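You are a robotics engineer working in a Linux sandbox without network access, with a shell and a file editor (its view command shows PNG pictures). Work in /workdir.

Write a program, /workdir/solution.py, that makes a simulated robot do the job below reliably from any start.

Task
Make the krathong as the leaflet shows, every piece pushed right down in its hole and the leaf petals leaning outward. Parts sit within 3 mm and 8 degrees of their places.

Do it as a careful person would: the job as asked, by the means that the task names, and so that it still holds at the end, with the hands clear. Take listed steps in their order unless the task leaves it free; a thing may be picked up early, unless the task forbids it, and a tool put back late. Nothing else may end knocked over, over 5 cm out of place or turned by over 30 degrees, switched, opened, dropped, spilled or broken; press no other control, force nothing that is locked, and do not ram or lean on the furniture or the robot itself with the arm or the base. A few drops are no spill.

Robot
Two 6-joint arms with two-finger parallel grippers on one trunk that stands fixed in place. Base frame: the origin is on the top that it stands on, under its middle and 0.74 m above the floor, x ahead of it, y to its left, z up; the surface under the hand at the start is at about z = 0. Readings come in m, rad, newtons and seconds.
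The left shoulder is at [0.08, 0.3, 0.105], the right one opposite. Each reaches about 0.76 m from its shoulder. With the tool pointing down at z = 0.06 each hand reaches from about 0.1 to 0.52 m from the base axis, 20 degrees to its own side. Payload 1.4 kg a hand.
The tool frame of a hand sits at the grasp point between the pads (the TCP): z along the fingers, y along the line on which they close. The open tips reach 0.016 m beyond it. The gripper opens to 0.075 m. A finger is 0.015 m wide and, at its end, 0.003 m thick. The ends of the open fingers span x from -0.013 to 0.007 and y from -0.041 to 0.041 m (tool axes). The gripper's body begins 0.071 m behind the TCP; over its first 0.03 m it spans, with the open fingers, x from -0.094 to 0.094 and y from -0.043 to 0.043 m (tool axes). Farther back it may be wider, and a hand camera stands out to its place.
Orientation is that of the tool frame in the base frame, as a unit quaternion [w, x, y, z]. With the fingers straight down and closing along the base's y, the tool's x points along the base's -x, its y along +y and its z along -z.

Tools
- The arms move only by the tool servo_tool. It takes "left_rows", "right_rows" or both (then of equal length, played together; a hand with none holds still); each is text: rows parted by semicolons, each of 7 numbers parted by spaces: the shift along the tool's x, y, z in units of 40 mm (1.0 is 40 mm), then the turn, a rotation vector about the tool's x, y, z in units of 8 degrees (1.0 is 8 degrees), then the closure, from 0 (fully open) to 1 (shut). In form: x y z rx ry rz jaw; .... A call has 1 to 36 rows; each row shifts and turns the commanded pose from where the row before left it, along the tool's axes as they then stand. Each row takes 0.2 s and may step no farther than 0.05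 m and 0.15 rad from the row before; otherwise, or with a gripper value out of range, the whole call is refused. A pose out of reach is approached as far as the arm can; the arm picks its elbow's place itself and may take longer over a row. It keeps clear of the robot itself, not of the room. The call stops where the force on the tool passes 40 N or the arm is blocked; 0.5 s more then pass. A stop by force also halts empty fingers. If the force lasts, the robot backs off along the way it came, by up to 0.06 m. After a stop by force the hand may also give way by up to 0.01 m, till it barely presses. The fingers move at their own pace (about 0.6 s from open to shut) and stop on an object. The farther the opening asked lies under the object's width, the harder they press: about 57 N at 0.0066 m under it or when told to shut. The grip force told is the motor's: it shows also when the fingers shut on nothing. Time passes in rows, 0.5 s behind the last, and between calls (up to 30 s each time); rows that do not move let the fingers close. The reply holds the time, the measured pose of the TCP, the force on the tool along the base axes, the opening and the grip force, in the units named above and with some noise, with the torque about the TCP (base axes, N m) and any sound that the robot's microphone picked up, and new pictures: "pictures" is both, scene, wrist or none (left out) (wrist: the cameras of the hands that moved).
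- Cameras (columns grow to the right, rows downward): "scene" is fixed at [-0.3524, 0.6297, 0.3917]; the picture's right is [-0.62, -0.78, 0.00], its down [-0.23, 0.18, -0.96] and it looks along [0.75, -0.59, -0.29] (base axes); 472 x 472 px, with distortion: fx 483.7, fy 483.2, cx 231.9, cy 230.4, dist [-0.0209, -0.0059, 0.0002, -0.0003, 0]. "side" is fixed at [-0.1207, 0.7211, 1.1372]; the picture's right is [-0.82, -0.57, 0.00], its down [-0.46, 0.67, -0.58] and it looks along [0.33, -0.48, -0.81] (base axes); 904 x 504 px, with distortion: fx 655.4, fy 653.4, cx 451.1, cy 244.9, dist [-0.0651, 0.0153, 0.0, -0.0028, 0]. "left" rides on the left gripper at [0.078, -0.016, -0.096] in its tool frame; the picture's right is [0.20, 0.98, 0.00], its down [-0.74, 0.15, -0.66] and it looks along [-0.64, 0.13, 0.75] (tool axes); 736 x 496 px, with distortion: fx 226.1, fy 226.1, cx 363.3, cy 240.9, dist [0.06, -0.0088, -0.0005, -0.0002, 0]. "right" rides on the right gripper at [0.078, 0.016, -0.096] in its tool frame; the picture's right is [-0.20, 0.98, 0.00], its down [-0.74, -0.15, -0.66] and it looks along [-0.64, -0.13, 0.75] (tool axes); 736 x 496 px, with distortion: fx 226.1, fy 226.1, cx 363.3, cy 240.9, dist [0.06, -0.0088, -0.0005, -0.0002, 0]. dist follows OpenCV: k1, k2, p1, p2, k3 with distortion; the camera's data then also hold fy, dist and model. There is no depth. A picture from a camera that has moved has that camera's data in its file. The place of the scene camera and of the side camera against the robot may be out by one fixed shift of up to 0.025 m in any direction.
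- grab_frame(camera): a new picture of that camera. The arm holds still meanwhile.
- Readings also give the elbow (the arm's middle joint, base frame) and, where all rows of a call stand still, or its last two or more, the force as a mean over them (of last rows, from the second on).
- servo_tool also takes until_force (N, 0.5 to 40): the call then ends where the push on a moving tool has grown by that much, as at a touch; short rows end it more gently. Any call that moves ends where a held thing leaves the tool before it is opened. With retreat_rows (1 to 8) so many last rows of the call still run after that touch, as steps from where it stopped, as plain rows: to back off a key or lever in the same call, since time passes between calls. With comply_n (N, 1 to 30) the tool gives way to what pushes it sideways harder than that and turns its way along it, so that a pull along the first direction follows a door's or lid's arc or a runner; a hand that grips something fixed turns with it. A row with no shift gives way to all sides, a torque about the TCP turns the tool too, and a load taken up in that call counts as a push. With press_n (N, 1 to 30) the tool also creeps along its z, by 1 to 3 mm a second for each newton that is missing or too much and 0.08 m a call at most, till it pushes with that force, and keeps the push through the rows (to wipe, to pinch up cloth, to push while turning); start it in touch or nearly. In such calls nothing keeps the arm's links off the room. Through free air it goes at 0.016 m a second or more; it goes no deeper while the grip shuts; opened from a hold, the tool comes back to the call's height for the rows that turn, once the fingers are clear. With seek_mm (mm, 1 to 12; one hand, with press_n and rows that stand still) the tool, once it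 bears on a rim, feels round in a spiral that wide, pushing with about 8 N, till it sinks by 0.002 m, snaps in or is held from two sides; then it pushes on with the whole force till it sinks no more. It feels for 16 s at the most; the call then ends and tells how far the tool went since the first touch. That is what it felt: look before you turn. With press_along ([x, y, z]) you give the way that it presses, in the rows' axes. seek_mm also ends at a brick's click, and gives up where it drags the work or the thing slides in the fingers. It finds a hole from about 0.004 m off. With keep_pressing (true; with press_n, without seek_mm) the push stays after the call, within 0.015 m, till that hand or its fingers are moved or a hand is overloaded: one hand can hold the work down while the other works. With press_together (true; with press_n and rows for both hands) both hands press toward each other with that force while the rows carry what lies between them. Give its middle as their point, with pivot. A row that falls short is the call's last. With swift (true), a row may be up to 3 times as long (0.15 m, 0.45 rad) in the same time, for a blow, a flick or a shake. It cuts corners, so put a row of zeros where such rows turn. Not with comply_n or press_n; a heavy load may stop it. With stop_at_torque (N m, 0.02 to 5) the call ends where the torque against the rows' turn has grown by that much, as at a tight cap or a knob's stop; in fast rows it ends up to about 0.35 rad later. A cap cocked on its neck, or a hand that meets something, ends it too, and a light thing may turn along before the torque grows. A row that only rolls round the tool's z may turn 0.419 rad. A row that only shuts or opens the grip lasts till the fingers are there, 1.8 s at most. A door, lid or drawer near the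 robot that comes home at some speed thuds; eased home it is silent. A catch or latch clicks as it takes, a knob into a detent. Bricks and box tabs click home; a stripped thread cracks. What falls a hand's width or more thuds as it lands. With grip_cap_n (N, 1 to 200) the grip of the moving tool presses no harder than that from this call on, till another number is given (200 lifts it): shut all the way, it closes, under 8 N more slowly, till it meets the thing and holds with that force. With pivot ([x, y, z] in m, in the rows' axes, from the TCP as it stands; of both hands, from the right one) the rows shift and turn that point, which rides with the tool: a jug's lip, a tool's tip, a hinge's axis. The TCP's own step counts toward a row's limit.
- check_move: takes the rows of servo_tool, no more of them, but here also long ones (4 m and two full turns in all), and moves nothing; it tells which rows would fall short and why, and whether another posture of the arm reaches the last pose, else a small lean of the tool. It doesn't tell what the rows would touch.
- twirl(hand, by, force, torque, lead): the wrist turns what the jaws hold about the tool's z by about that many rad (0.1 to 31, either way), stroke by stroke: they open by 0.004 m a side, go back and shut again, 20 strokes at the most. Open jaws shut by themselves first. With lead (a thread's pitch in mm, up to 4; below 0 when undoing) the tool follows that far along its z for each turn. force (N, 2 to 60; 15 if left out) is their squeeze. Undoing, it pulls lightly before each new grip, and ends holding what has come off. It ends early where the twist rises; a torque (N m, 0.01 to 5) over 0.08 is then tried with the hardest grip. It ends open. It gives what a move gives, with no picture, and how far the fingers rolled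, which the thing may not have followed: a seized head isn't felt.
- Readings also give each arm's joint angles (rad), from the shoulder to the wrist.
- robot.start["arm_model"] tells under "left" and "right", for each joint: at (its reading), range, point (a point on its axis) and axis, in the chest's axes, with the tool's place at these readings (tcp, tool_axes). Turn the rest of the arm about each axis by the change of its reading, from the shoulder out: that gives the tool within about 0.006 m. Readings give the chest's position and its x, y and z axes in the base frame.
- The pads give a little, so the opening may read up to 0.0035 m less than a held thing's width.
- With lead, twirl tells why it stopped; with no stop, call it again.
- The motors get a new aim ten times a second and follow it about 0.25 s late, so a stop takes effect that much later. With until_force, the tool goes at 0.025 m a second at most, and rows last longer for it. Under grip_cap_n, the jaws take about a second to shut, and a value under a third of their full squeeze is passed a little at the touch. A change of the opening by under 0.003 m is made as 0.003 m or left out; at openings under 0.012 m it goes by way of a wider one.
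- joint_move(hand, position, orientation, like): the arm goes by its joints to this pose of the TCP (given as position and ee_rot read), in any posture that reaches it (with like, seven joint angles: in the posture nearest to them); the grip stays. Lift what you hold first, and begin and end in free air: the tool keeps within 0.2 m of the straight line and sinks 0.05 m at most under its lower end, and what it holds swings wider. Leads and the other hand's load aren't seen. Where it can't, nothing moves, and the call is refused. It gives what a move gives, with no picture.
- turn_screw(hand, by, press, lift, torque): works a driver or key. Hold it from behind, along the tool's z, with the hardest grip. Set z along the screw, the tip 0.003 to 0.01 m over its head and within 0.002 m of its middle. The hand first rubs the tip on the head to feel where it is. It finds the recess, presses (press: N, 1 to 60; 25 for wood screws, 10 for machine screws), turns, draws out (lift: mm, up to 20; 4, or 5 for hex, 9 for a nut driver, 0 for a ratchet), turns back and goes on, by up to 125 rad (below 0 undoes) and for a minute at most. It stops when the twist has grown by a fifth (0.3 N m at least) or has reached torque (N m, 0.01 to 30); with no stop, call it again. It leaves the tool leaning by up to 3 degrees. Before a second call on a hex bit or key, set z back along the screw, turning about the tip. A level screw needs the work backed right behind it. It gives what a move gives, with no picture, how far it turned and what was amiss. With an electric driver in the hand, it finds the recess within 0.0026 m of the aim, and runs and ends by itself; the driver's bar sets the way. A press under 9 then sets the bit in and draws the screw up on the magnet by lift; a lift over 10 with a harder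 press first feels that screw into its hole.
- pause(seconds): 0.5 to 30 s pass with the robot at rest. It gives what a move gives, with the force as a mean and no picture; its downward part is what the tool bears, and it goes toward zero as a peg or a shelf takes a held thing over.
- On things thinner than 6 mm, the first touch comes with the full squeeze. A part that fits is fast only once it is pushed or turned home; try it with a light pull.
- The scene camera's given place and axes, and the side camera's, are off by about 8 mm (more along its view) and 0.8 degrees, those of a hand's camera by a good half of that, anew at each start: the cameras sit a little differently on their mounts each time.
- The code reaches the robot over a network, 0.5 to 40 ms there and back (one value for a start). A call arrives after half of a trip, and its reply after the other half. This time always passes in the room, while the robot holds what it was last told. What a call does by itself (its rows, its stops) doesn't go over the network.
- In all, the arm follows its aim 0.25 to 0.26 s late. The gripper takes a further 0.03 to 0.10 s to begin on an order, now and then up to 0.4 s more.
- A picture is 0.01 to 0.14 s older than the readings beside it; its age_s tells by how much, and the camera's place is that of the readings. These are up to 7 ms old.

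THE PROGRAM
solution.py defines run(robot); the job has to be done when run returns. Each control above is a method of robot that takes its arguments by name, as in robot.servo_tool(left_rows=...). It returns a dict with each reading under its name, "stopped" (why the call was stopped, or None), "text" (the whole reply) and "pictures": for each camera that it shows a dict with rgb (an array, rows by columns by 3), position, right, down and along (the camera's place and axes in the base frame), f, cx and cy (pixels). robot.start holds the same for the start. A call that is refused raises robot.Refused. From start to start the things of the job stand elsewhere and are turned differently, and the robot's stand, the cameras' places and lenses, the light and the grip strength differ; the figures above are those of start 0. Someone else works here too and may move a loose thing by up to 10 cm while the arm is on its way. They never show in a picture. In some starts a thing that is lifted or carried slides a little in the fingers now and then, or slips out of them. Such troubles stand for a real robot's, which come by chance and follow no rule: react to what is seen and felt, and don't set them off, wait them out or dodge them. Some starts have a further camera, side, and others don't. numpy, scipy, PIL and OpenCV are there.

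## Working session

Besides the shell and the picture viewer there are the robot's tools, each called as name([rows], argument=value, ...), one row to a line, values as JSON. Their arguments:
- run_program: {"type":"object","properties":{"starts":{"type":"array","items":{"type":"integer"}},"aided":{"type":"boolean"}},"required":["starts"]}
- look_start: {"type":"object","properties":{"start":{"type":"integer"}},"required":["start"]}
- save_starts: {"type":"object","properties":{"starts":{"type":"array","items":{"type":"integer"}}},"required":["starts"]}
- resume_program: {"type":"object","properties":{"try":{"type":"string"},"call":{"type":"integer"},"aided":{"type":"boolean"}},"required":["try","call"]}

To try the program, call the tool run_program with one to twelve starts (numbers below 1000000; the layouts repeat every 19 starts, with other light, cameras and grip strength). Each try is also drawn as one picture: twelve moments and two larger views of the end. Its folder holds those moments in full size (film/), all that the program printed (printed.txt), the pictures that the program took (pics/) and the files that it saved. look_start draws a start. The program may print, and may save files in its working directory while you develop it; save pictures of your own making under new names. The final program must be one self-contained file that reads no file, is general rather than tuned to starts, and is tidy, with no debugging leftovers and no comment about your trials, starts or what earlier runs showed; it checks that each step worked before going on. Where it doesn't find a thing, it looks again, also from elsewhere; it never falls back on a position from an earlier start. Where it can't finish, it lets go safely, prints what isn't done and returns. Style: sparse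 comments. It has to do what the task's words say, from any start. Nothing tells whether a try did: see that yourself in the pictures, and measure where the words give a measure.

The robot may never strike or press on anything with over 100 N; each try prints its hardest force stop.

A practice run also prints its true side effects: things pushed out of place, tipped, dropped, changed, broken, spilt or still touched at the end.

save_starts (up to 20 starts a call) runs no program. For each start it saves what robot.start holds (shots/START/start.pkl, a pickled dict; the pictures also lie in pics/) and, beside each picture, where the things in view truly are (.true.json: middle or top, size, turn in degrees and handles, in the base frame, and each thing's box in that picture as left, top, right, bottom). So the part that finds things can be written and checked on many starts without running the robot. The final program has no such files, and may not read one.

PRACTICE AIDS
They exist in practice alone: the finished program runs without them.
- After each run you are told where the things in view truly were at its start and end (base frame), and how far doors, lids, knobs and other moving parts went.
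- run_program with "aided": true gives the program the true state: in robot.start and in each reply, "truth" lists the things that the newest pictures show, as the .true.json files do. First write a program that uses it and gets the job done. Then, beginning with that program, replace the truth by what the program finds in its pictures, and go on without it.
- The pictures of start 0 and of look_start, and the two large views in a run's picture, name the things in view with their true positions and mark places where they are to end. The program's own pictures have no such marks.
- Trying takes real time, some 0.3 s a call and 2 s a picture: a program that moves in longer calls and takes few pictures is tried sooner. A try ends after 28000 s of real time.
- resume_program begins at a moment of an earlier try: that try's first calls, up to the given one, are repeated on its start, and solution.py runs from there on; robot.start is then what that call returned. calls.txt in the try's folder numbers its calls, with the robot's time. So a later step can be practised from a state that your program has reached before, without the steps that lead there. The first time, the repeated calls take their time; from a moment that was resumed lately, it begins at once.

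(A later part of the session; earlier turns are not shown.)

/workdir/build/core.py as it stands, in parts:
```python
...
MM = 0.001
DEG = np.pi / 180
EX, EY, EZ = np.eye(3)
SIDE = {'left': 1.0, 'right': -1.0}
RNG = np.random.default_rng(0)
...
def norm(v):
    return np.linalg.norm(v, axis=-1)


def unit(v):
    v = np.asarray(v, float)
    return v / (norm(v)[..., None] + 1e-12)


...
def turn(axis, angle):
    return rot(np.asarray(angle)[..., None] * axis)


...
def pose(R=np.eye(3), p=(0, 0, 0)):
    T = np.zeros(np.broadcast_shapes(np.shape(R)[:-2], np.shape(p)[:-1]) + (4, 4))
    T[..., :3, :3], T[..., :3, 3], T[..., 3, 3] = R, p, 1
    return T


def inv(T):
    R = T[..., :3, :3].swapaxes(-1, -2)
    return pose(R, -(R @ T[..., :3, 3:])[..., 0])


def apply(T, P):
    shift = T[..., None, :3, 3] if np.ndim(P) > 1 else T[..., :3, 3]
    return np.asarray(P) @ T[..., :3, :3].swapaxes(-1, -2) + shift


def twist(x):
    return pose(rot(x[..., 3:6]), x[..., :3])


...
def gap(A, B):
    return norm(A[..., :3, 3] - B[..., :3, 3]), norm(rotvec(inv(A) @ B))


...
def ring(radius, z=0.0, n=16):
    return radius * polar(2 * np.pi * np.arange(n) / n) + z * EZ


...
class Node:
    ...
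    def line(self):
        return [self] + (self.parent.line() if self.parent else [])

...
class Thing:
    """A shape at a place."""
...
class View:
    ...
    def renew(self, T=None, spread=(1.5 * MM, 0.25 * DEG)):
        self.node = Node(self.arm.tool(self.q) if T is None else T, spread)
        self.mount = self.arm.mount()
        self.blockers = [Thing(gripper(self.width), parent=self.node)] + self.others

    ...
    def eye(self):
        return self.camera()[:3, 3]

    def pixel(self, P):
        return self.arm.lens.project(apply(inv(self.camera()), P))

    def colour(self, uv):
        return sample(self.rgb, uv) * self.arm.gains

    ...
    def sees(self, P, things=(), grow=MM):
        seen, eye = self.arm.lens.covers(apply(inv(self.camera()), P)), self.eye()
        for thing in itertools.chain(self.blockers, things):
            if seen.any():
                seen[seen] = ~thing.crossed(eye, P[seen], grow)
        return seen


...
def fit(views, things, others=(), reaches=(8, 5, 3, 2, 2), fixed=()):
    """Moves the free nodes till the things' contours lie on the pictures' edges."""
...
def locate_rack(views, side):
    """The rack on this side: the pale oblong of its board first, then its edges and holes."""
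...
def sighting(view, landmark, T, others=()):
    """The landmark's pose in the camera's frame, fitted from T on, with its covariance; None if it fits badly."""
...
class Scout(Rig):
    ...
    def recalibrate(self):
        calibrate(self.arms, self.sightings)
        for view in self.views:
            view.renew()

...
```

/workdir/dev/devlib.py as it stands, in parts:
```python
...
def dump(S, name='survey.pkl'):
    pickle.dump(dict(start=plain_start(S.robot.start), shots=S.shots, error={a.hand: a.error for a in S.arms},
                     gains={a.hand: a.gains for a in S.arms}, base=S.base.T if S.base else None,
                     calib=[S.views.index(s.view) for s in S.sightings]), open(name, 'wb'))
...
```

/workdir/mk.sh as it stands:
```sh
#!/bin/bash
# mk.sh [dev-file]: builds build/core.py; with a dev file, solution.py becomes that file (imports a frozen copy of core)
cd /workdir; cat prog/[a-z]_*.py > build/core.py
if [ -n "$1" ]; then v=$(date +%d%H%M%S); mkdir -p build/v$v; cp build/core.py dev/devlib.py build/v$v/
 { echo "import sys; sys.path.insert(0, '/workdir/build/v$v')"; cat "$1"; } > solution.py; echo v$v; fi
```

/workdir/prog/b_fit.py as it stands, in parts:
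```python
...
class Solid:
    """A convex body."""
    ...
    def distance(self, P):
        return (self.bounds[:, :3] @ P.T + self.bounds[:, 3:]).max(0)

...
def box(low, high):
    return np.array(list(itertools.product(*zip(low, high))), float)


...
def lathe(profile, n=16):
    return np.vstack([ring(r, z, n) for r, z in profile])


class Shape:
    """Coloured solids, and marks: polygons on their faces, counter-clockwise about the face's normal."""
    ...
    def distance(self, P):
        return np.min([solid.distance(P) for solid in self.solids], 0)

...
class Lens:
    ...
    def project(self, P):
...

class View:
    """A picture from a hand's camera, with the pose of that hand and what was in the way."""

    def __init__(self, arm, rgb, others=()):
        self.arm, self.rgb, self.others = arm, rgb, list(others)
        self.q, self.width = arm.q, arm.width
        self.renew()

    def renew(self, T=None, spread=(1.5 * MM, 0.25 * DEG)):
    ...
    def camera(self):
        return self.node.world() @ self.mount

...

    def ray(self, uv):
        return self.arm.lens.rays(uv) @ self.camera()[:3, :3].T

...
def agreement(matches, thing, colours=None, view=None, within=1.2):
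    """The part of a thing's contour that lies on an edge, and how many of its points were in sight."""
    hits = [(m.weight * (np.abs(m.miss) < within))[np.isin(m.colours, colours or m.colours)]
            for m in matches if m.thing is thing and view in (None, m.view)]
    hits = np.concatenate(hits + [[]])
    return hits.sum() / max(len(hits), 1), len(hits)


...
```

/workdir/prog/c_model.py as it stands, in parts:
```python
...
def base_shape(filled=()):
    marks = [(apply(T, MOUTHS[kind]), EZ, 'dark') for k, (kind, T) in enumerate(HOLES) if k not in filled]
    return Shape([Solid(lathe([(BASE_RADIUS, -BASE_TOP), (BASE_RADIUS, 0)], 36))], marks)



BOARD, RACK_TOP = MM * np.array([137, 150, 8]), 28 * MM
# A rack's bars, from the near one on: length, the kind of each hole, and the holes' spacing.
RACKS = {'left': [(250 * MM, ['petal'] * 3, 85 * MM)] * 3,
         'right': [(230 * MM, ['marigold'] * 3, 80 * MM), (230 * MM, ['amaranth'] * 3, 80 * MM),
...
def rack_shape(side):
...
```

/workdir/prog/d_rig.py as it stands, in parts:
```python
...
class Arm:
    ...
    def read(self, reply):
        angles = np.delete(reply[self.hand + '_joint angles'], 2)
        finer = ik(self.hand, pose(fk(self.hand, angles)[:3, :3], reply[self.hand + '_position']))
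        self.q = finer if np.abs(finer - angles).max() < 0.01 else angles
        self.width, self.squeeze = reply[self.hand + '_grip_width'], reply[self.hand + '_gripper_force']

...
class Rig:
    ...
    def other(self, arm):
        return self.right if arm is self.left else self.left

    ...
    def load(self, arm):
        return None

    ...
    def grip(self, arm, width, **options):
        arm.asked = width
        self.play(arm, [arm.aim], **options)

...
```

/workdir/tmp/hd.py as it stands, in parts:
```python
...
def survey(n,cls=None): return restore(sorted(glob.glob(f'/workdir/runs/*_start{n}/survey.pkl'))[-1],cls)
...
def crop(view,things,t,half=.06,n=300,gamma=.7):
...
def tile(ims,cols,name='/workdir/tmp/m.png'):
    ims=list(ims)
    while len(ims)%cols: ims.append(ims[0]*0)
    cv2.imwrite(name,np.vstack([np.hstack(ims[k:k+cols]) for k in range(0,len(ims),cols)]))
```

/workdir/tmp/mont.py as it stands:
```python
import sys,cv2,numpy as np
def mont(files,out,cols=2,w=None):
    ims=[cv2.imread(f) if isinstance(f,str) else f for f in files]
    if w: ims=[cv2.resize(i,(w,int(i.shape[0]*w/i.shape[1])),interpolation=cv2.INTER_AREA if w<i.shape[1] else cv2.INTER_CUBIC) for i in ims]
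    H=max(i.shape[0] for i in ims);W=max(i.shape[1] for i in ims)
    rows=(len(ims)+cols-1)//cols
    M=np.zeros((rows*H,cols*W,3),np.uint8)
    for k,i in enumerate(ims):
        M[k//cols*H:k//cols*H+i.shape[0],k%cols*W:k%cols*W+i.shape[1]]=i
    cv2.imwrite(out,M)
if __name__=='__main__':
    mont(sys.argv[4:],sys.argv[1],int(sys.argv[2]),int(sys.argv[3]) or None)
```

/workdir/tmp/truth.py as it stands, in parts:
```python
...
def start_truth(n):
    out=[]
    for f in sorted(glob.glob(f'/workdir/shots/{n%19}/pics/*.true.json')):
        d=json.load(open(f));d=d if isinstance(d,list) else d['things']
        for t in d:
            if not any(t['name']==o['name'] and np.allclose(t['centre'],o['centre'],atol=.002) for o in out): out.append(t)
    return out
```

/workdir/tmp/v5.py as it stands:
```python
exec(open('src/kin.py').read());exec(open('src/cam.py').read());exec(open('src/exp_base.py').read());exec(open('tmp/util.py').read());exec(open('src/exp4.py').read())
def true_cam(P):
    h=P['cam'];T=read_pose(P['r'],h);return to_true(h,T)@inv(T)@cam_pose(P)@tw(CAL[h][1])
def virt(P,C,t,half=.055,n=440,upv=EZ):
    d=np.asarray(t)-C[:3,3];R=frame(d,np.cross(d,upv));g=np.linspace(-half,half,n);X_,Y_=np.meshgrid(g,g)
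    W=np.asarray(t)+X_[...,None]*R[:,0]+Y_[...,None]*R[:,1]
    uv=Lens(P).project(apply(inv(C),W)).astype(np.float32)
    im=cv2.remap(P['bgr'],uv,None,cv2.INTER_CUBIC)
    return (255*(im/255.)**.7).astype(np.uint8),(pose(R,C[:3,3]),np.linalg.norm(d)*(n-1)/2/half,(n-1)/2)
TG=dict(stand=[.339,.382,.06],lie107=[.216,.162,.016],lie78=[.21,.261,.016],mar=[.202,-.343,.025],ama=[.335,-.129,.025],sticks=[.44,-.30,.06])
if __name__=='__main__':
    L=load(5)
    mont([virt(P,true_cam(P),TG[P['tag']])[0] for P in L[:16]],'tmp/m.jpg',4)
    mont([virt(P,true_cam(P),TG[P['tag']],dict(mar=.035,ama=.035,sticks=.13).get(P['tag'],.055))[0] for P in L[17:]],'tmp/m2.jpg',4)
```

View /workdir/tmp/m.png

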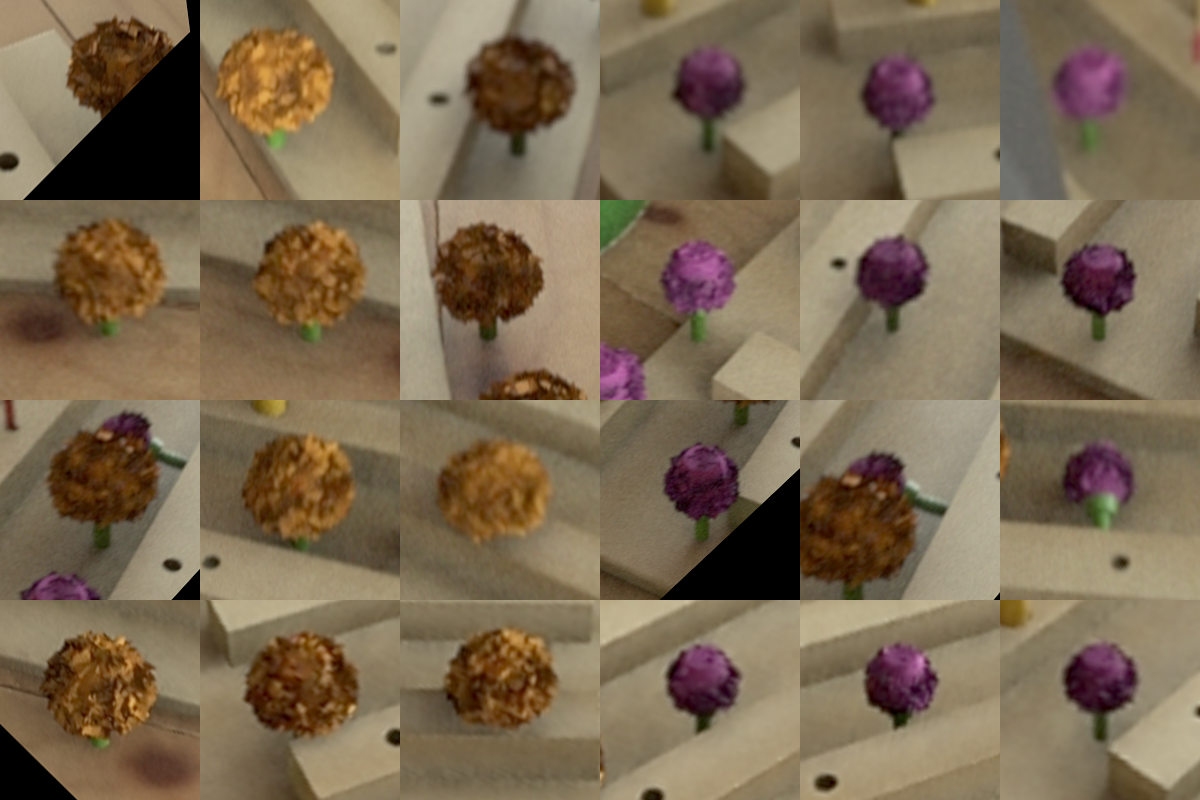

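```bash
cd /workdir; sed -n 4,10p tmp/petfit.py | cut -c1-330
```

```text
# tab half width, half thick, length; bottom half width, y in, y out; shoulder half width, z, yin, yout; apex hw, z, yin, yout; bud y z r
p0=np.array([9.4,1.8,16, 22.4,-2,2, 23.4,27,1.5,5.5, 1.2,62.5,15,17.5, 18,66,3.7])
def petal(p):
    p=p*1e-3;tw_,tt,tl,bw,b0,b1,sw,sz,s0,s1,aw,az,a0,a1,by,bz,br=p
    blade=[[s*w,y,z] for s in(-1,1) for w,y,z in((bw,b0,0),(bw,b1,0),(sw,s0,sz),(sw,s1,sz),(aw,a0,az),(aw,a1,az))]
    return Shape([box((-tw_,-tt,-tl),(tw_,tt,.001),'green'),Solid(blade,'green'),lathe([(.55*br,-br*.9),(br,-.2*br),(br*.8,.45*br),(.1*br,1.15*br)],'white',8,(0,by,bz))])
Rl=frame(unit([-.07,1,0])*np.sin(np.radians(107))+EZ*np.cos(np.radians(107)),[1,.07,0]);Rl=Rl if Rl[2,1]>0 else Rl@rot(np.pi*EZ)
```

```bash
cd /workdir; cat >> tmp/hd.py <<'E'
ALL=(0,1,2,3,5,7,10,13,14,15,16)
def full(n,cls=None):
    import os
    S=survey(n,cls);f=f'/workdir/tmp/full{n}.pkl'
    if not os.path.exists(f):
        racks={side:locate_rack([v for v in S.views if v.arm.hand==side],side) for side in SIDE};L=[S.base,*racks.values()]
        for it in range(2): S.sightings=[s for s in (sighting(v,r,r.T) for v in S.views for r in L) if s];S.recalibrate()
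        fit(S.views,L,reaches=(8,4,2,1.5))
        pickle.dump(([l.T for l in L],[a.error for a in S.arms],[v.node.T for v in S.views]),open(f,'wb'))
    L,E,V=pickle.load(open(f,'rb'));S.base=Thing(base_shape(),L[0]);S.racks=[Thing(rack_shape(s),T) for s,T in zip(SIDE,L[1:])]
    for a,e in zip(S.arms,E): a.error=e
    for v,T in zip(S.views,V): v.renew(T)
    S.truth=start_truth(n);S.off=S.base.T[:3,3]-[*[t for t in S.truth if 'base' in t['name']][0]['centre'][:2],.04]
    return S
E
sed -i 's/np.array(\[137, 150, 8\]), 28 \* MM/np.array([137, 150, 8.5]), 28.5 * MM/' prog/c_model.py; ./mk.sh; cat > tmp/t17.py <<'E'
from hd import *
D={}
for n in ALL:
    S=full(n);rr=S.racks[1].T;pts={'table':np.c_[RNG.uniform([.1,-.5],[.16,.45],(30,2)),np.zeros(30)],'rack':apply(rr,np.c_[RNG.uniform([-.13,-.14],[.06,.14],(30,2)),np.full(30,.009)]),'base':apply(S.base.T,ring(.068)),
      'candle':apply(rr,[[.085,.09,z] for z in np.arange(.04,.09,.01)]),'red':apply(rr,[[.085,y,.036] for y in (.03,-.03,-.09)]),'stick':apply(rr,[[.085,y,.1] for y in (.03,-.03,-.09)])}
    for nm,k,dz in (('marigold','marigold',.007),('globe','amaranth',.008),('petal','petal',0)):
        pts[k]=np.vstack([np.array(t['centre'])+S.off+[0,0,dz]+RNG.normal(0,.002,(4,3)) for t in S.truth if nm in t['name']])
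    for v in S.views:
        for k,P in pts.items():
            ok=v.sees(P,[S.base] if k!='base' else [],.003)&(norm(P-v.eye())<.35);D.setdefault(k,[]).append(v.colour(v.pixel(P[ok])))
im=np.full((600,800,3),255,np.uint8);col=dict(table=(40,80,140),rack=(150,150,150),base=(0,0,0),candle=(0,220,220),red=(0,0,255),stick=(255,200,0),marigold=(0,140,255),amaranth=(200,0,200),petal=(0,170,0))
px=lambda u,v:(int(450+u*300),int(160-v*230))
for k,c in D.items():
    c=np.vstack(c)+4;u,v=np.log(c[:,1]/c[:,0]),np.log(c[:,2]/c[:,0]);print(k,len(c),np.percentile(u,[5,25,50,75,95]),np.percentile(v,[5,25,50,75,95]),np.percentile(c[:,0],[5,50,95]))
    for i in RNG.permutation(len(c))[:900]: cv2.circle(im,px(u[i],v[i]),1,col[k],-1)
for a in (-1,-.5,0,.5): cv2.line(im,px(a,1),px(a,-2),(220,220,220));cv2.line(im,px(-2,a),px(2,a),(220,220,220))
cv2.imwrite('tmp/m.png',im)
E
python3 tmp/t17.py
```

```text
table 681 [-0.35 -0.3  -0.28 -0.26 -0.13] [-0.85 -0.76 -0.72 -0.67 -0.5 ] [ 61.56 114.83 140.67]
rack 874 [-0.54 -0.16 -0.13 -0.11 -0.09] [-0.85 -0.52 -0.46 -0.41 -0.36] [ 63.85 123.18 157.12]
base 2238 [-0.04 -0.02 -0.02 -0.01  0.  ] [-0.39 -0.36 -0.33 -0.3  -0.26] [121.72 140.05 160.48]
candle 111 [-0.42 -0.37 -0.34 -0.27 -0.19] [-2.23 -2.04 -1.91 -1.64 -1.46] [ 98.94 117.21 213.92]
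red 45 [-1.16 -0.9  -0.68 -0.51 -0.32] [-1.24 -0.99 -0.84 -0.76 -0.68] [ 67.86 101.3  154.94]
stick 72 [-0.37 -0.28 -0.23 -0.2  -0.15] [-1.06 -0.83 -0.73 -0.65 -0.55] [ 70.98 102.52 138.07]
marigold 456 [-0.86 -0.71 -0.62 -0.57 -0.4 ] [-2.47 -2.08 -1.84 -1.59 -1.12] [ 42.45  77.04 131.9 ]
amaranth 393 [-1.31 -1.12 -0.98 -0.88 -0.76] [-0.6  -0.41 -0.28 -0.23 -0.19] [ 30.69  65.71 105.68]
petal 1059 [0.14 0.24 0.41 0.48 0.58] [-0.71 -0.61 -0.54 -0.41 -0.15] [ 32.18  52.25 112.5 ]
```

View /workdir/tmp/m.png

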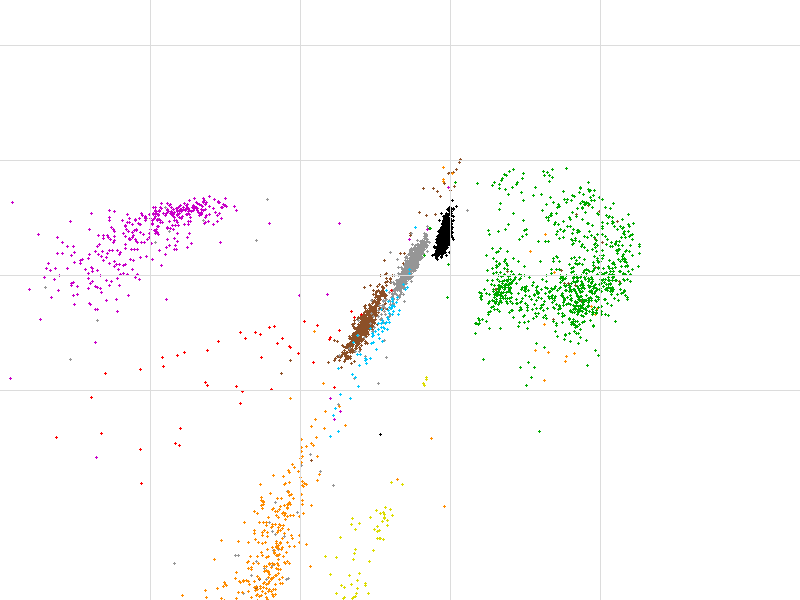

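```bash
cd /workdir; python3 - <<'E'
s=open('prog/c_model.py').read()
s=s.replace('''

BOARD, RACK_TOP =''','''

def mirrored(half):
    half = np.array(half, float)
    return np.vstack([half, half[::-1] * [-1, 1, 1]])


# A piece's frame is that of its hole when it is right down. Parts are given in mm.
PETAL_LAYERS = [[(17, 3.4, 1), (17, 5.2, 11), (0.3, 15, 49.5)], [(9.7, 5, 1), (9.7, 7, 12), (0.3, 11.5, 31)],
                [(17, -2.6, 1), (17, 0, 24)], [(9.7, -3, 1), (9.7, -1.6, 16)]]
PARTS = {
    'petal': [('green', box((-9.8, -1.6, -16.2), (9.8, 1.6, 1))),
              ('green', mirrored([(22.9, -2, 0), (22.9, 2.4, 0), (22.8, 0.8, 26.9), (22.8, 5.2, 26.9),
                                  (2.2, 15.9, 62.9), (2.2, 17.8, 62.9)])),
              ('white', lathe([(2, -3.2), (3.6, -0.7), (2.9, 1.6), (0.4, 4.1)], 8) + [0, 18.7, 65.9])],
    'marigold': [('green', lathe([(2.9, -16.5), (2.9, 2)], 10)), ('green', lathe([(2.9, 0), (7, 6)], 10)),
                 ('orange', lathe([(7, 5), (15, 8), (18.3, 15), (16.5, 22), (10, 27), (3, 28.5)], 14))],
    'amaranth': [('green', lathe([(2.3, -16.5), (2.3, 2)], 10)), ('green', lathe([(2.3, -1), (6, 4)], 10)),
                 ('purple', lathe([(5, 3), (10.5, 8), (12.3, 14.5), (10.5, 21), (5, 25.8)], 12))],
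    'candle': [('yellow', lathe([(6, -17), (6, 73)], 14))],
    'incense': [('red', lathe([(1.8, -17), (1.8, 14)], 8)), ('tan', lathe([(1.8, 14), (1.8, 107)], 8))]}


@functools.lru_cache(None)
def piece_shape(kind, squash=1.0):
    """A piece, narrowed along its x as in a grip."""
    scale, marks = MM * np.array([squash, 1, 1]), []
    for k, layer in enumerate(PETAL_LAYERS if kind == 'petal' else ()):
        corners = mirrored(layer)[::-1 if k < 2 else 1] * scale
        marks.append((corners, unit(np.cross(corners, np.roll(corners, -1, 0)).sum(0)), 'light'))
    return Shape([Solid(points * scale, colour) for colour, points in PARTS[kind]], marks)


BOARD, RACK_TOP =''')
open('prog/c_model.py','w').write(s)
s=open('prog/b_fit.py').read()
s=s.replace('''    def ray(self, uv):
''','''    @functools.cached_property
    def tints(self):
        """For each pixel, which of TINTS it shows."""
        red, green, blue = np.moveaxis(cv2.GaussianBlur(self.rgb * self.arm.gains, (0, 0), 0.7) + 4, -1, 0)
        u, v = np.log(green / red), np.log(blue / red)
        rows, columns = np.mgrid[2:len(red):4, 2:len(red[0]):4]
        rays = self.ray(np.c_[columns.ravel(), rows.ravel()])
        free = self.sees(self.eye() + rays * np.minimum(self.eye()[2] / np.maximum(-rays[:, 2:], 1e-3), 0.6), grow=3 * MM)
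        hidden = cv2.resize(np.uint8(~free).reshape(rows.shape), red.shape[::-1], interpolation=cv2.INTER_NEAREST) > 0
        tests = [hidden, (u > 0.06) & (v < 0.05), (v < -1.15) & (u < 0.17 * v - 0.16), (u < -0.35) & (v > u + 0.25),
                 v < -1.2, (u < -0.45) & (v > u - 0.33), (v > -0.22) & (red > 70)]
        return np.uint8(np.select(tests, range(1, len(TINTS))))

    def tint_at(self, P):
        local = apply(np.float32(inv(self.camera())), np.float32(P))
        uv = np.rint(self.arm.lens.project(local)).astype(int)
        inside = (local[:, 2] > 0.02) & np.all((uv >= 0) & (uv < self.arm.lens.size), 1)
        return np.where(inside, self.tints[uv[:, 1] * inside, uv[:, 0] * inside], TINTS.index('hidden'))

    def ray(self, uv):
''').replace('''class View:''','''TINTS = ['plain', 'hidden', 'green', 'orange', 'purple', 'yellow', 'red', 'white']


class View:''')
open('prog/b_fit.py','w').write(s)
E
cat > prog/f_find.py <<'E'


# ---------------------------------------------------------------- finding the pieces

MAIN_TINT = {'petal': 'green', 'marigold': 'orange', 'amaranth': 'purple', 'candle': 'yellow', 'incense': 'red'}


class Piece(Thing):
    def __init__(self, kind, T, spread=(6 * MM, 12 * DEG)):
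        super().__init__(piece_shape(kind), T, spread)
        self.kind = kind

    @property
    def centre(self):
        return apply(self.T, self.shape.hull.centre)


def votes(views, P, tints, partly=0.0):
    """The share of the pictures in which each point shows each tint; another piece's tint counts partly."""
    table = np.array([[1.0 if name == tint else partly * (name in MAIN_TINT.values()) for tint in tints] for name in TINTS])
    total, count = np.zeros((len(P), len(tints))), np.full((len(P), 1), 0.4)
    for view in views:
        seen = view.tint_at(P)
        weight = ((seen != TINTS.index('hidden')) * np.minimum(0.3 / norm(P - view.eye()), 1) ** 3)[:, None]
        total += weight * table[seen]
        count += weight
    return total / count


def best_views(views, point, count, things=()):
    """The nearest pictures that show the point."""
    around = point + 0.015 * np.eye(4, 3)
    views = [view for view in views if view.sees(around, things).sum() > 2]
    return sorted(views, key=lambda view: norm(view.eye() - point))[:count]


@functools.lru_cache(None)
def probes(kind):
    """Points just inside a piece's parts, with their tints and weights."""
    points, tints, weights = [], [], []
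    for solid in piece_shape(kind).solids:
        if solid.colour in TINTS:
            inner = solid.centre + (solid.points - solid.centre) * (0.85 if solid.radius > 6 * MM else 0.3)
            chosen = [inner.mean(0)]
            for _ in range(int(solid.radius / (3 * MM))):
                chosen.append(inner[cdist(inner, chosen).min(1).argmax()])
            points += chosen
            tints += [solid.colour] * len(chosen)
            weights += [len(chosen) ** -0.6] * len(chosen)
    return np.array(points), tints, np.array(weights) / sum(weights)


def likely_poses(views, kind, spot, count=3):
    """Poses round the spot at which the piece's parts show their tints in the pictures."""
    points, tints, weights = probes(kind)
    names, main = sorted(set(tints)), points[np.array(tints) == MAIN_TINT[kind]].mean(0)
    step, cells = 2.2 * MM, int((norm(points - main).max() + 0.015) / (2.2 * MM))
    grid = spot + step * np.moveaxis(np.mgrid[-cells:cells + 1, -cells:cells + 1, -cells:cells + 1], 0, -1)
    field = np.zeros(grid.shape[:3] + (len(names),), np.float32)
    above = grid[..., 2] > -MM
    field[above] = votes(views, grid[above], names, 0.5)
    field = ndimage.gaussian_filter(field, (0.6, 0.6, 0.6, 0))
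    which = [names.index(tint) for tint in tints]

    def merit(T):
        at = np.rint((apply(T, points - main) - spot) / step).astype(int).clip(-cells, cells) + cells
        return field[at[..., 0], at[..., 1], at[..., 2], which] @ weights

    n = 24000 if kind == 'petal' else 6000
    tilt = np.where(RNG.random(n) < 0.15, 0, RNG.normal(np.pi / 2, 0.4, n))
    roll = np.pi * RNG.integers(2, size=n) + RNG.normal(0, 0.5, n)
    T = pose(turn(EZ, RNG.uniform(-np.pi, np.pi, n)) @ turn(EX, tilt) @ turn(EZ, roll), RNG.normal(spot, 8 * MM, (n, 3)))
    for keep, scale in ((400, 1), (250, 0.8), (160, 0.6), (100, 0.45), (70, 0.3), (50, 0.2), (50, 0.15)):
        T = T[np.argsort(-merit(T))[:keep]]
        moves = RNG.normal(size=(len(T), 16, 6)) * np.repeat([4 * MM, 14 * DEG], 3) * scale
        moves[:, 0] = 0
        T = T[:, None] @ twist(moves)
        T = T[np.arange(len(T)), merit(T).argmax(1)]
    chosen = []
    for each in T[np.argsort(-merit(T))]:
        if merit(each) > 0.4 and all(differ(kind, each, other) for other in chosen):
            chosen.append(each)
    return [each @ pose(p=-main) for each in chosen[:count]]


def differ(kind, A, B):
    far, wide = gap(A, B)
    return far > 8 * MM or (wide if kind == 'petal' else norm(A[:3, 2] - B[:3, 2])) > 0.45


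def turned_over(T):
    """The pose of a petal that has the same outline but shows its other face."""
    return T @ pose(turn(unit([0, 0.24, 1]), np.pi))


def quality(matches, piece):
    """How well a piece's parts and marks lie on the edges: each colour counts by the root of its length."""
    parts = np.array([agreement(matches, piece, [colour]) for colour in np.unique(piece.shape.colours)])
    return parts[:, 0] @ np.sqrt(parts[:, 1]) / (np.sqrt(parts[:, 1]).sum() + 1)


def best_fit(views, kind, poses, others):
    """The piece at whichever of the poses fits the pictures best, once it is moved onto their edges."""
    best = None
    for T in poses + [turned_over(T) for T in poses[:2] if kind == 'petal']:
        piece = Piece(kind, T)
        piece.quality = quality(fit(views, [piece], others, (5, 3, 2, 1.5), [view.node for view in views]), piece)
        if best is None or piece.quality > best.quality:
            best = piece
    return best


def find_pieces(views, kind, count, P, known):
    """Up to so many pieces of a kind that lie among the points and are not known yet."""
    share = votes(views, P, [MAIN_TINT[kind]])[:, 0]
    P, share = P[share > 0.3], share[share > 0.3]
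    found = []
    for thing in known:
        share[thing.shape.distance(apply(inv(thing.T), P)) < (9 if isinstance(thing, Piece) else 2) * MM] = 0
    for _ in range(2 * count + 3):
        if len(found) == count or not (share > 0).any():
            break
        mass = [(share[near] ** 4).sum() for near in cKDTree(P).query_ball_point(P, 13 * MM)]
        spot = P[np.argmax(mass * (share > 0))]
        near = best_views(views, spot, 9, known)
        piece = best_fit(near, kind, likely_poses(near, kind, spot), known + found) if len(near) > 1 else None
        share[norm(P - spot) < 16 * MM] = 0
        if piece and piece.quality > 0.3 and all(norm(piece.centre - other.centre) > 9 * MM for other in found):
            found.append(piece)
            share[piece.shape.distance(apply(inv(piece.T), P)) < 9 * MM] = 0
    return found
E
./mk.sh; cat > tmp/t18.py <<'E'
from hd import *
NAME={'petal':'petal','marigold':'marigold','amaranth':'globe'}
def check(S,p):
    if p.kind not in NAME: return (apply(inv(S.racks[1].T),p.T[:3,3])*1e3).round(),round(np.arccos(p.T[2,2])/DEG)
    t=min((t for t in S.truth if NAME[p.kind] in t['name']),key=lambda t:norm(t['centre']+S.off-p.centre))
    return ((p.centre-t['centre']-S.off)*1e3).round(),round(np.arccos(p.T[2,2].clip(-1,1))/DEG),t['tilt']
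if __name__=='__main__':
  for n in map(int,sys.argv[1:]):
    S=full(n);t0=time.time();known=[S.base,*S.racks];far=min(r.T[0,3] for r in S.racks)+.15;out=[]
    P=np.moveaxis(np.mgrid[.08:.56:.005,-.7:.66:.005,.004:.07:.006],0,-1).reshape(-1,3);P=P[(P[:,0]<far)|(P[:,1]>S.racks[0].T[1,3]-.05)]
    for kind,c in (('marigold',3),('amaranth',3),('candle',1),('incense',3),('petal',9)):
        F=find_pieces(S.views,kind,c,P,known);known+=F;out+=F
        print(n,kind,len(F),'%.0fs'%(time.time()-t0),*['| %.2f %s'%(p.quality,' '.join(map(str,check(S,p)))) for p in F])
    pickle.dump([(p.kind,p.T) for p in out],open(f'tmp/pieces{n}.pkl','wb'))
E
python3 tmp/t18.py 0 7
```

```text
0 marigold 3 3s | 0.51 [ 3. -3.  3.] 20 0 | 0.50 [ 2. -1.  2.] 5 0 | 0.47 [ 2. -4.  2.] 3 0
0 amaranth 3 5s | 0.53 [ 3. -5.  1.] 30 0 | 0.69 [ 3. -3.  2.] 4 0 | 0.59 [ 2. -2.  2.] 4 0
0 candle 1 6s | 0.79 [86. 91. 76.] 179
0 incense 0 9s
0 petal 9 21s | 0.39 [-5.  1.  3.] 54 49 | 0.33 [-5. -5. 12.] 69 107 | 0.77 [-2.  1.  3.] 106 107 | 0.75 [-1. -1. -2.] 78 78 | 0.75 [2. 2. 2.] 1 0 | 0.83 [2. 1. 2.] 0 0 | 0.78 [2. 2. 2.] 1 0 | 0.72 [-2.  0. -3.] 78 78 | 0.82 [0. 2. 4.] 117 118
7 marigold 3 3s | 0.48 [ 3. -1.  2.] 29 0 | 0.57 [-1. -1.  1.] 5 0 | 0.78 [ 0. -3.  2.] 18 0
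7 amaranth 3 4s | 0.60 [ 6. -3.  1.] 32 0 | 0.55 [ 6. -7.  4.] 55 0 | 0.70 [ 1. -5.  1.] 12 0
7 candle 1 5s | 0.71 [86. 91. 83.] 179
7 incense 3 7s | 0.31 [-205.  935.   17.] 42 | 0.31 [-201.  985.   42.] 52 | 0.36 [-212.  967.   44.] 17
7 petal 9 16s | 0.90 [ 3. -1.  3.] 106 107 | 0.55 [1. 3. 4.] 118 118 | 0.34 [  4. -18.  -1.] 78 78 | 0.68 [1. 3. 3.] 109 109 | 0.81 [4. 1. 2.] 1 0 | 0.39 [ 7. -4. 12.] 71 55 | 0.47 [-11. -36.  11.] 100 84 | 0.47 [ 3.  1. 10.] 97 107 | 0.55 [ 4. -0. -2.] 76 77
```

```bash
cd /workdir; cat > tmp/t19.py <<'E'
from hd import *
ims=[]
for n in (0,7,13):
    S=full(n);T=S.racks[1].T
    for y in (.09,-.03):
        p=apply(T,[.085,y,.08]);ims+=[crop(v,[],p,.07,240) for v in best_views(S.views,p,1 if n else 2)][-1:]
for n,ks in ((0,(7,8)),(7,(12,15,16,17))):
    S=full(n);F=[Piece(k,T) for k,T in pickle.load(open(f'tmp/pieces{n}.pkl','rb'))]
    for k in ks: ims+=[crop(v,[f for f in F if norm(f.centre-F[k].centre)<.1],F[k].centre,.065,240) for v in best_views(S.views,F[k].centre,2)]
tile(ims,6)
E
python3 tmp/t19.py
```

```text
(no output)
```

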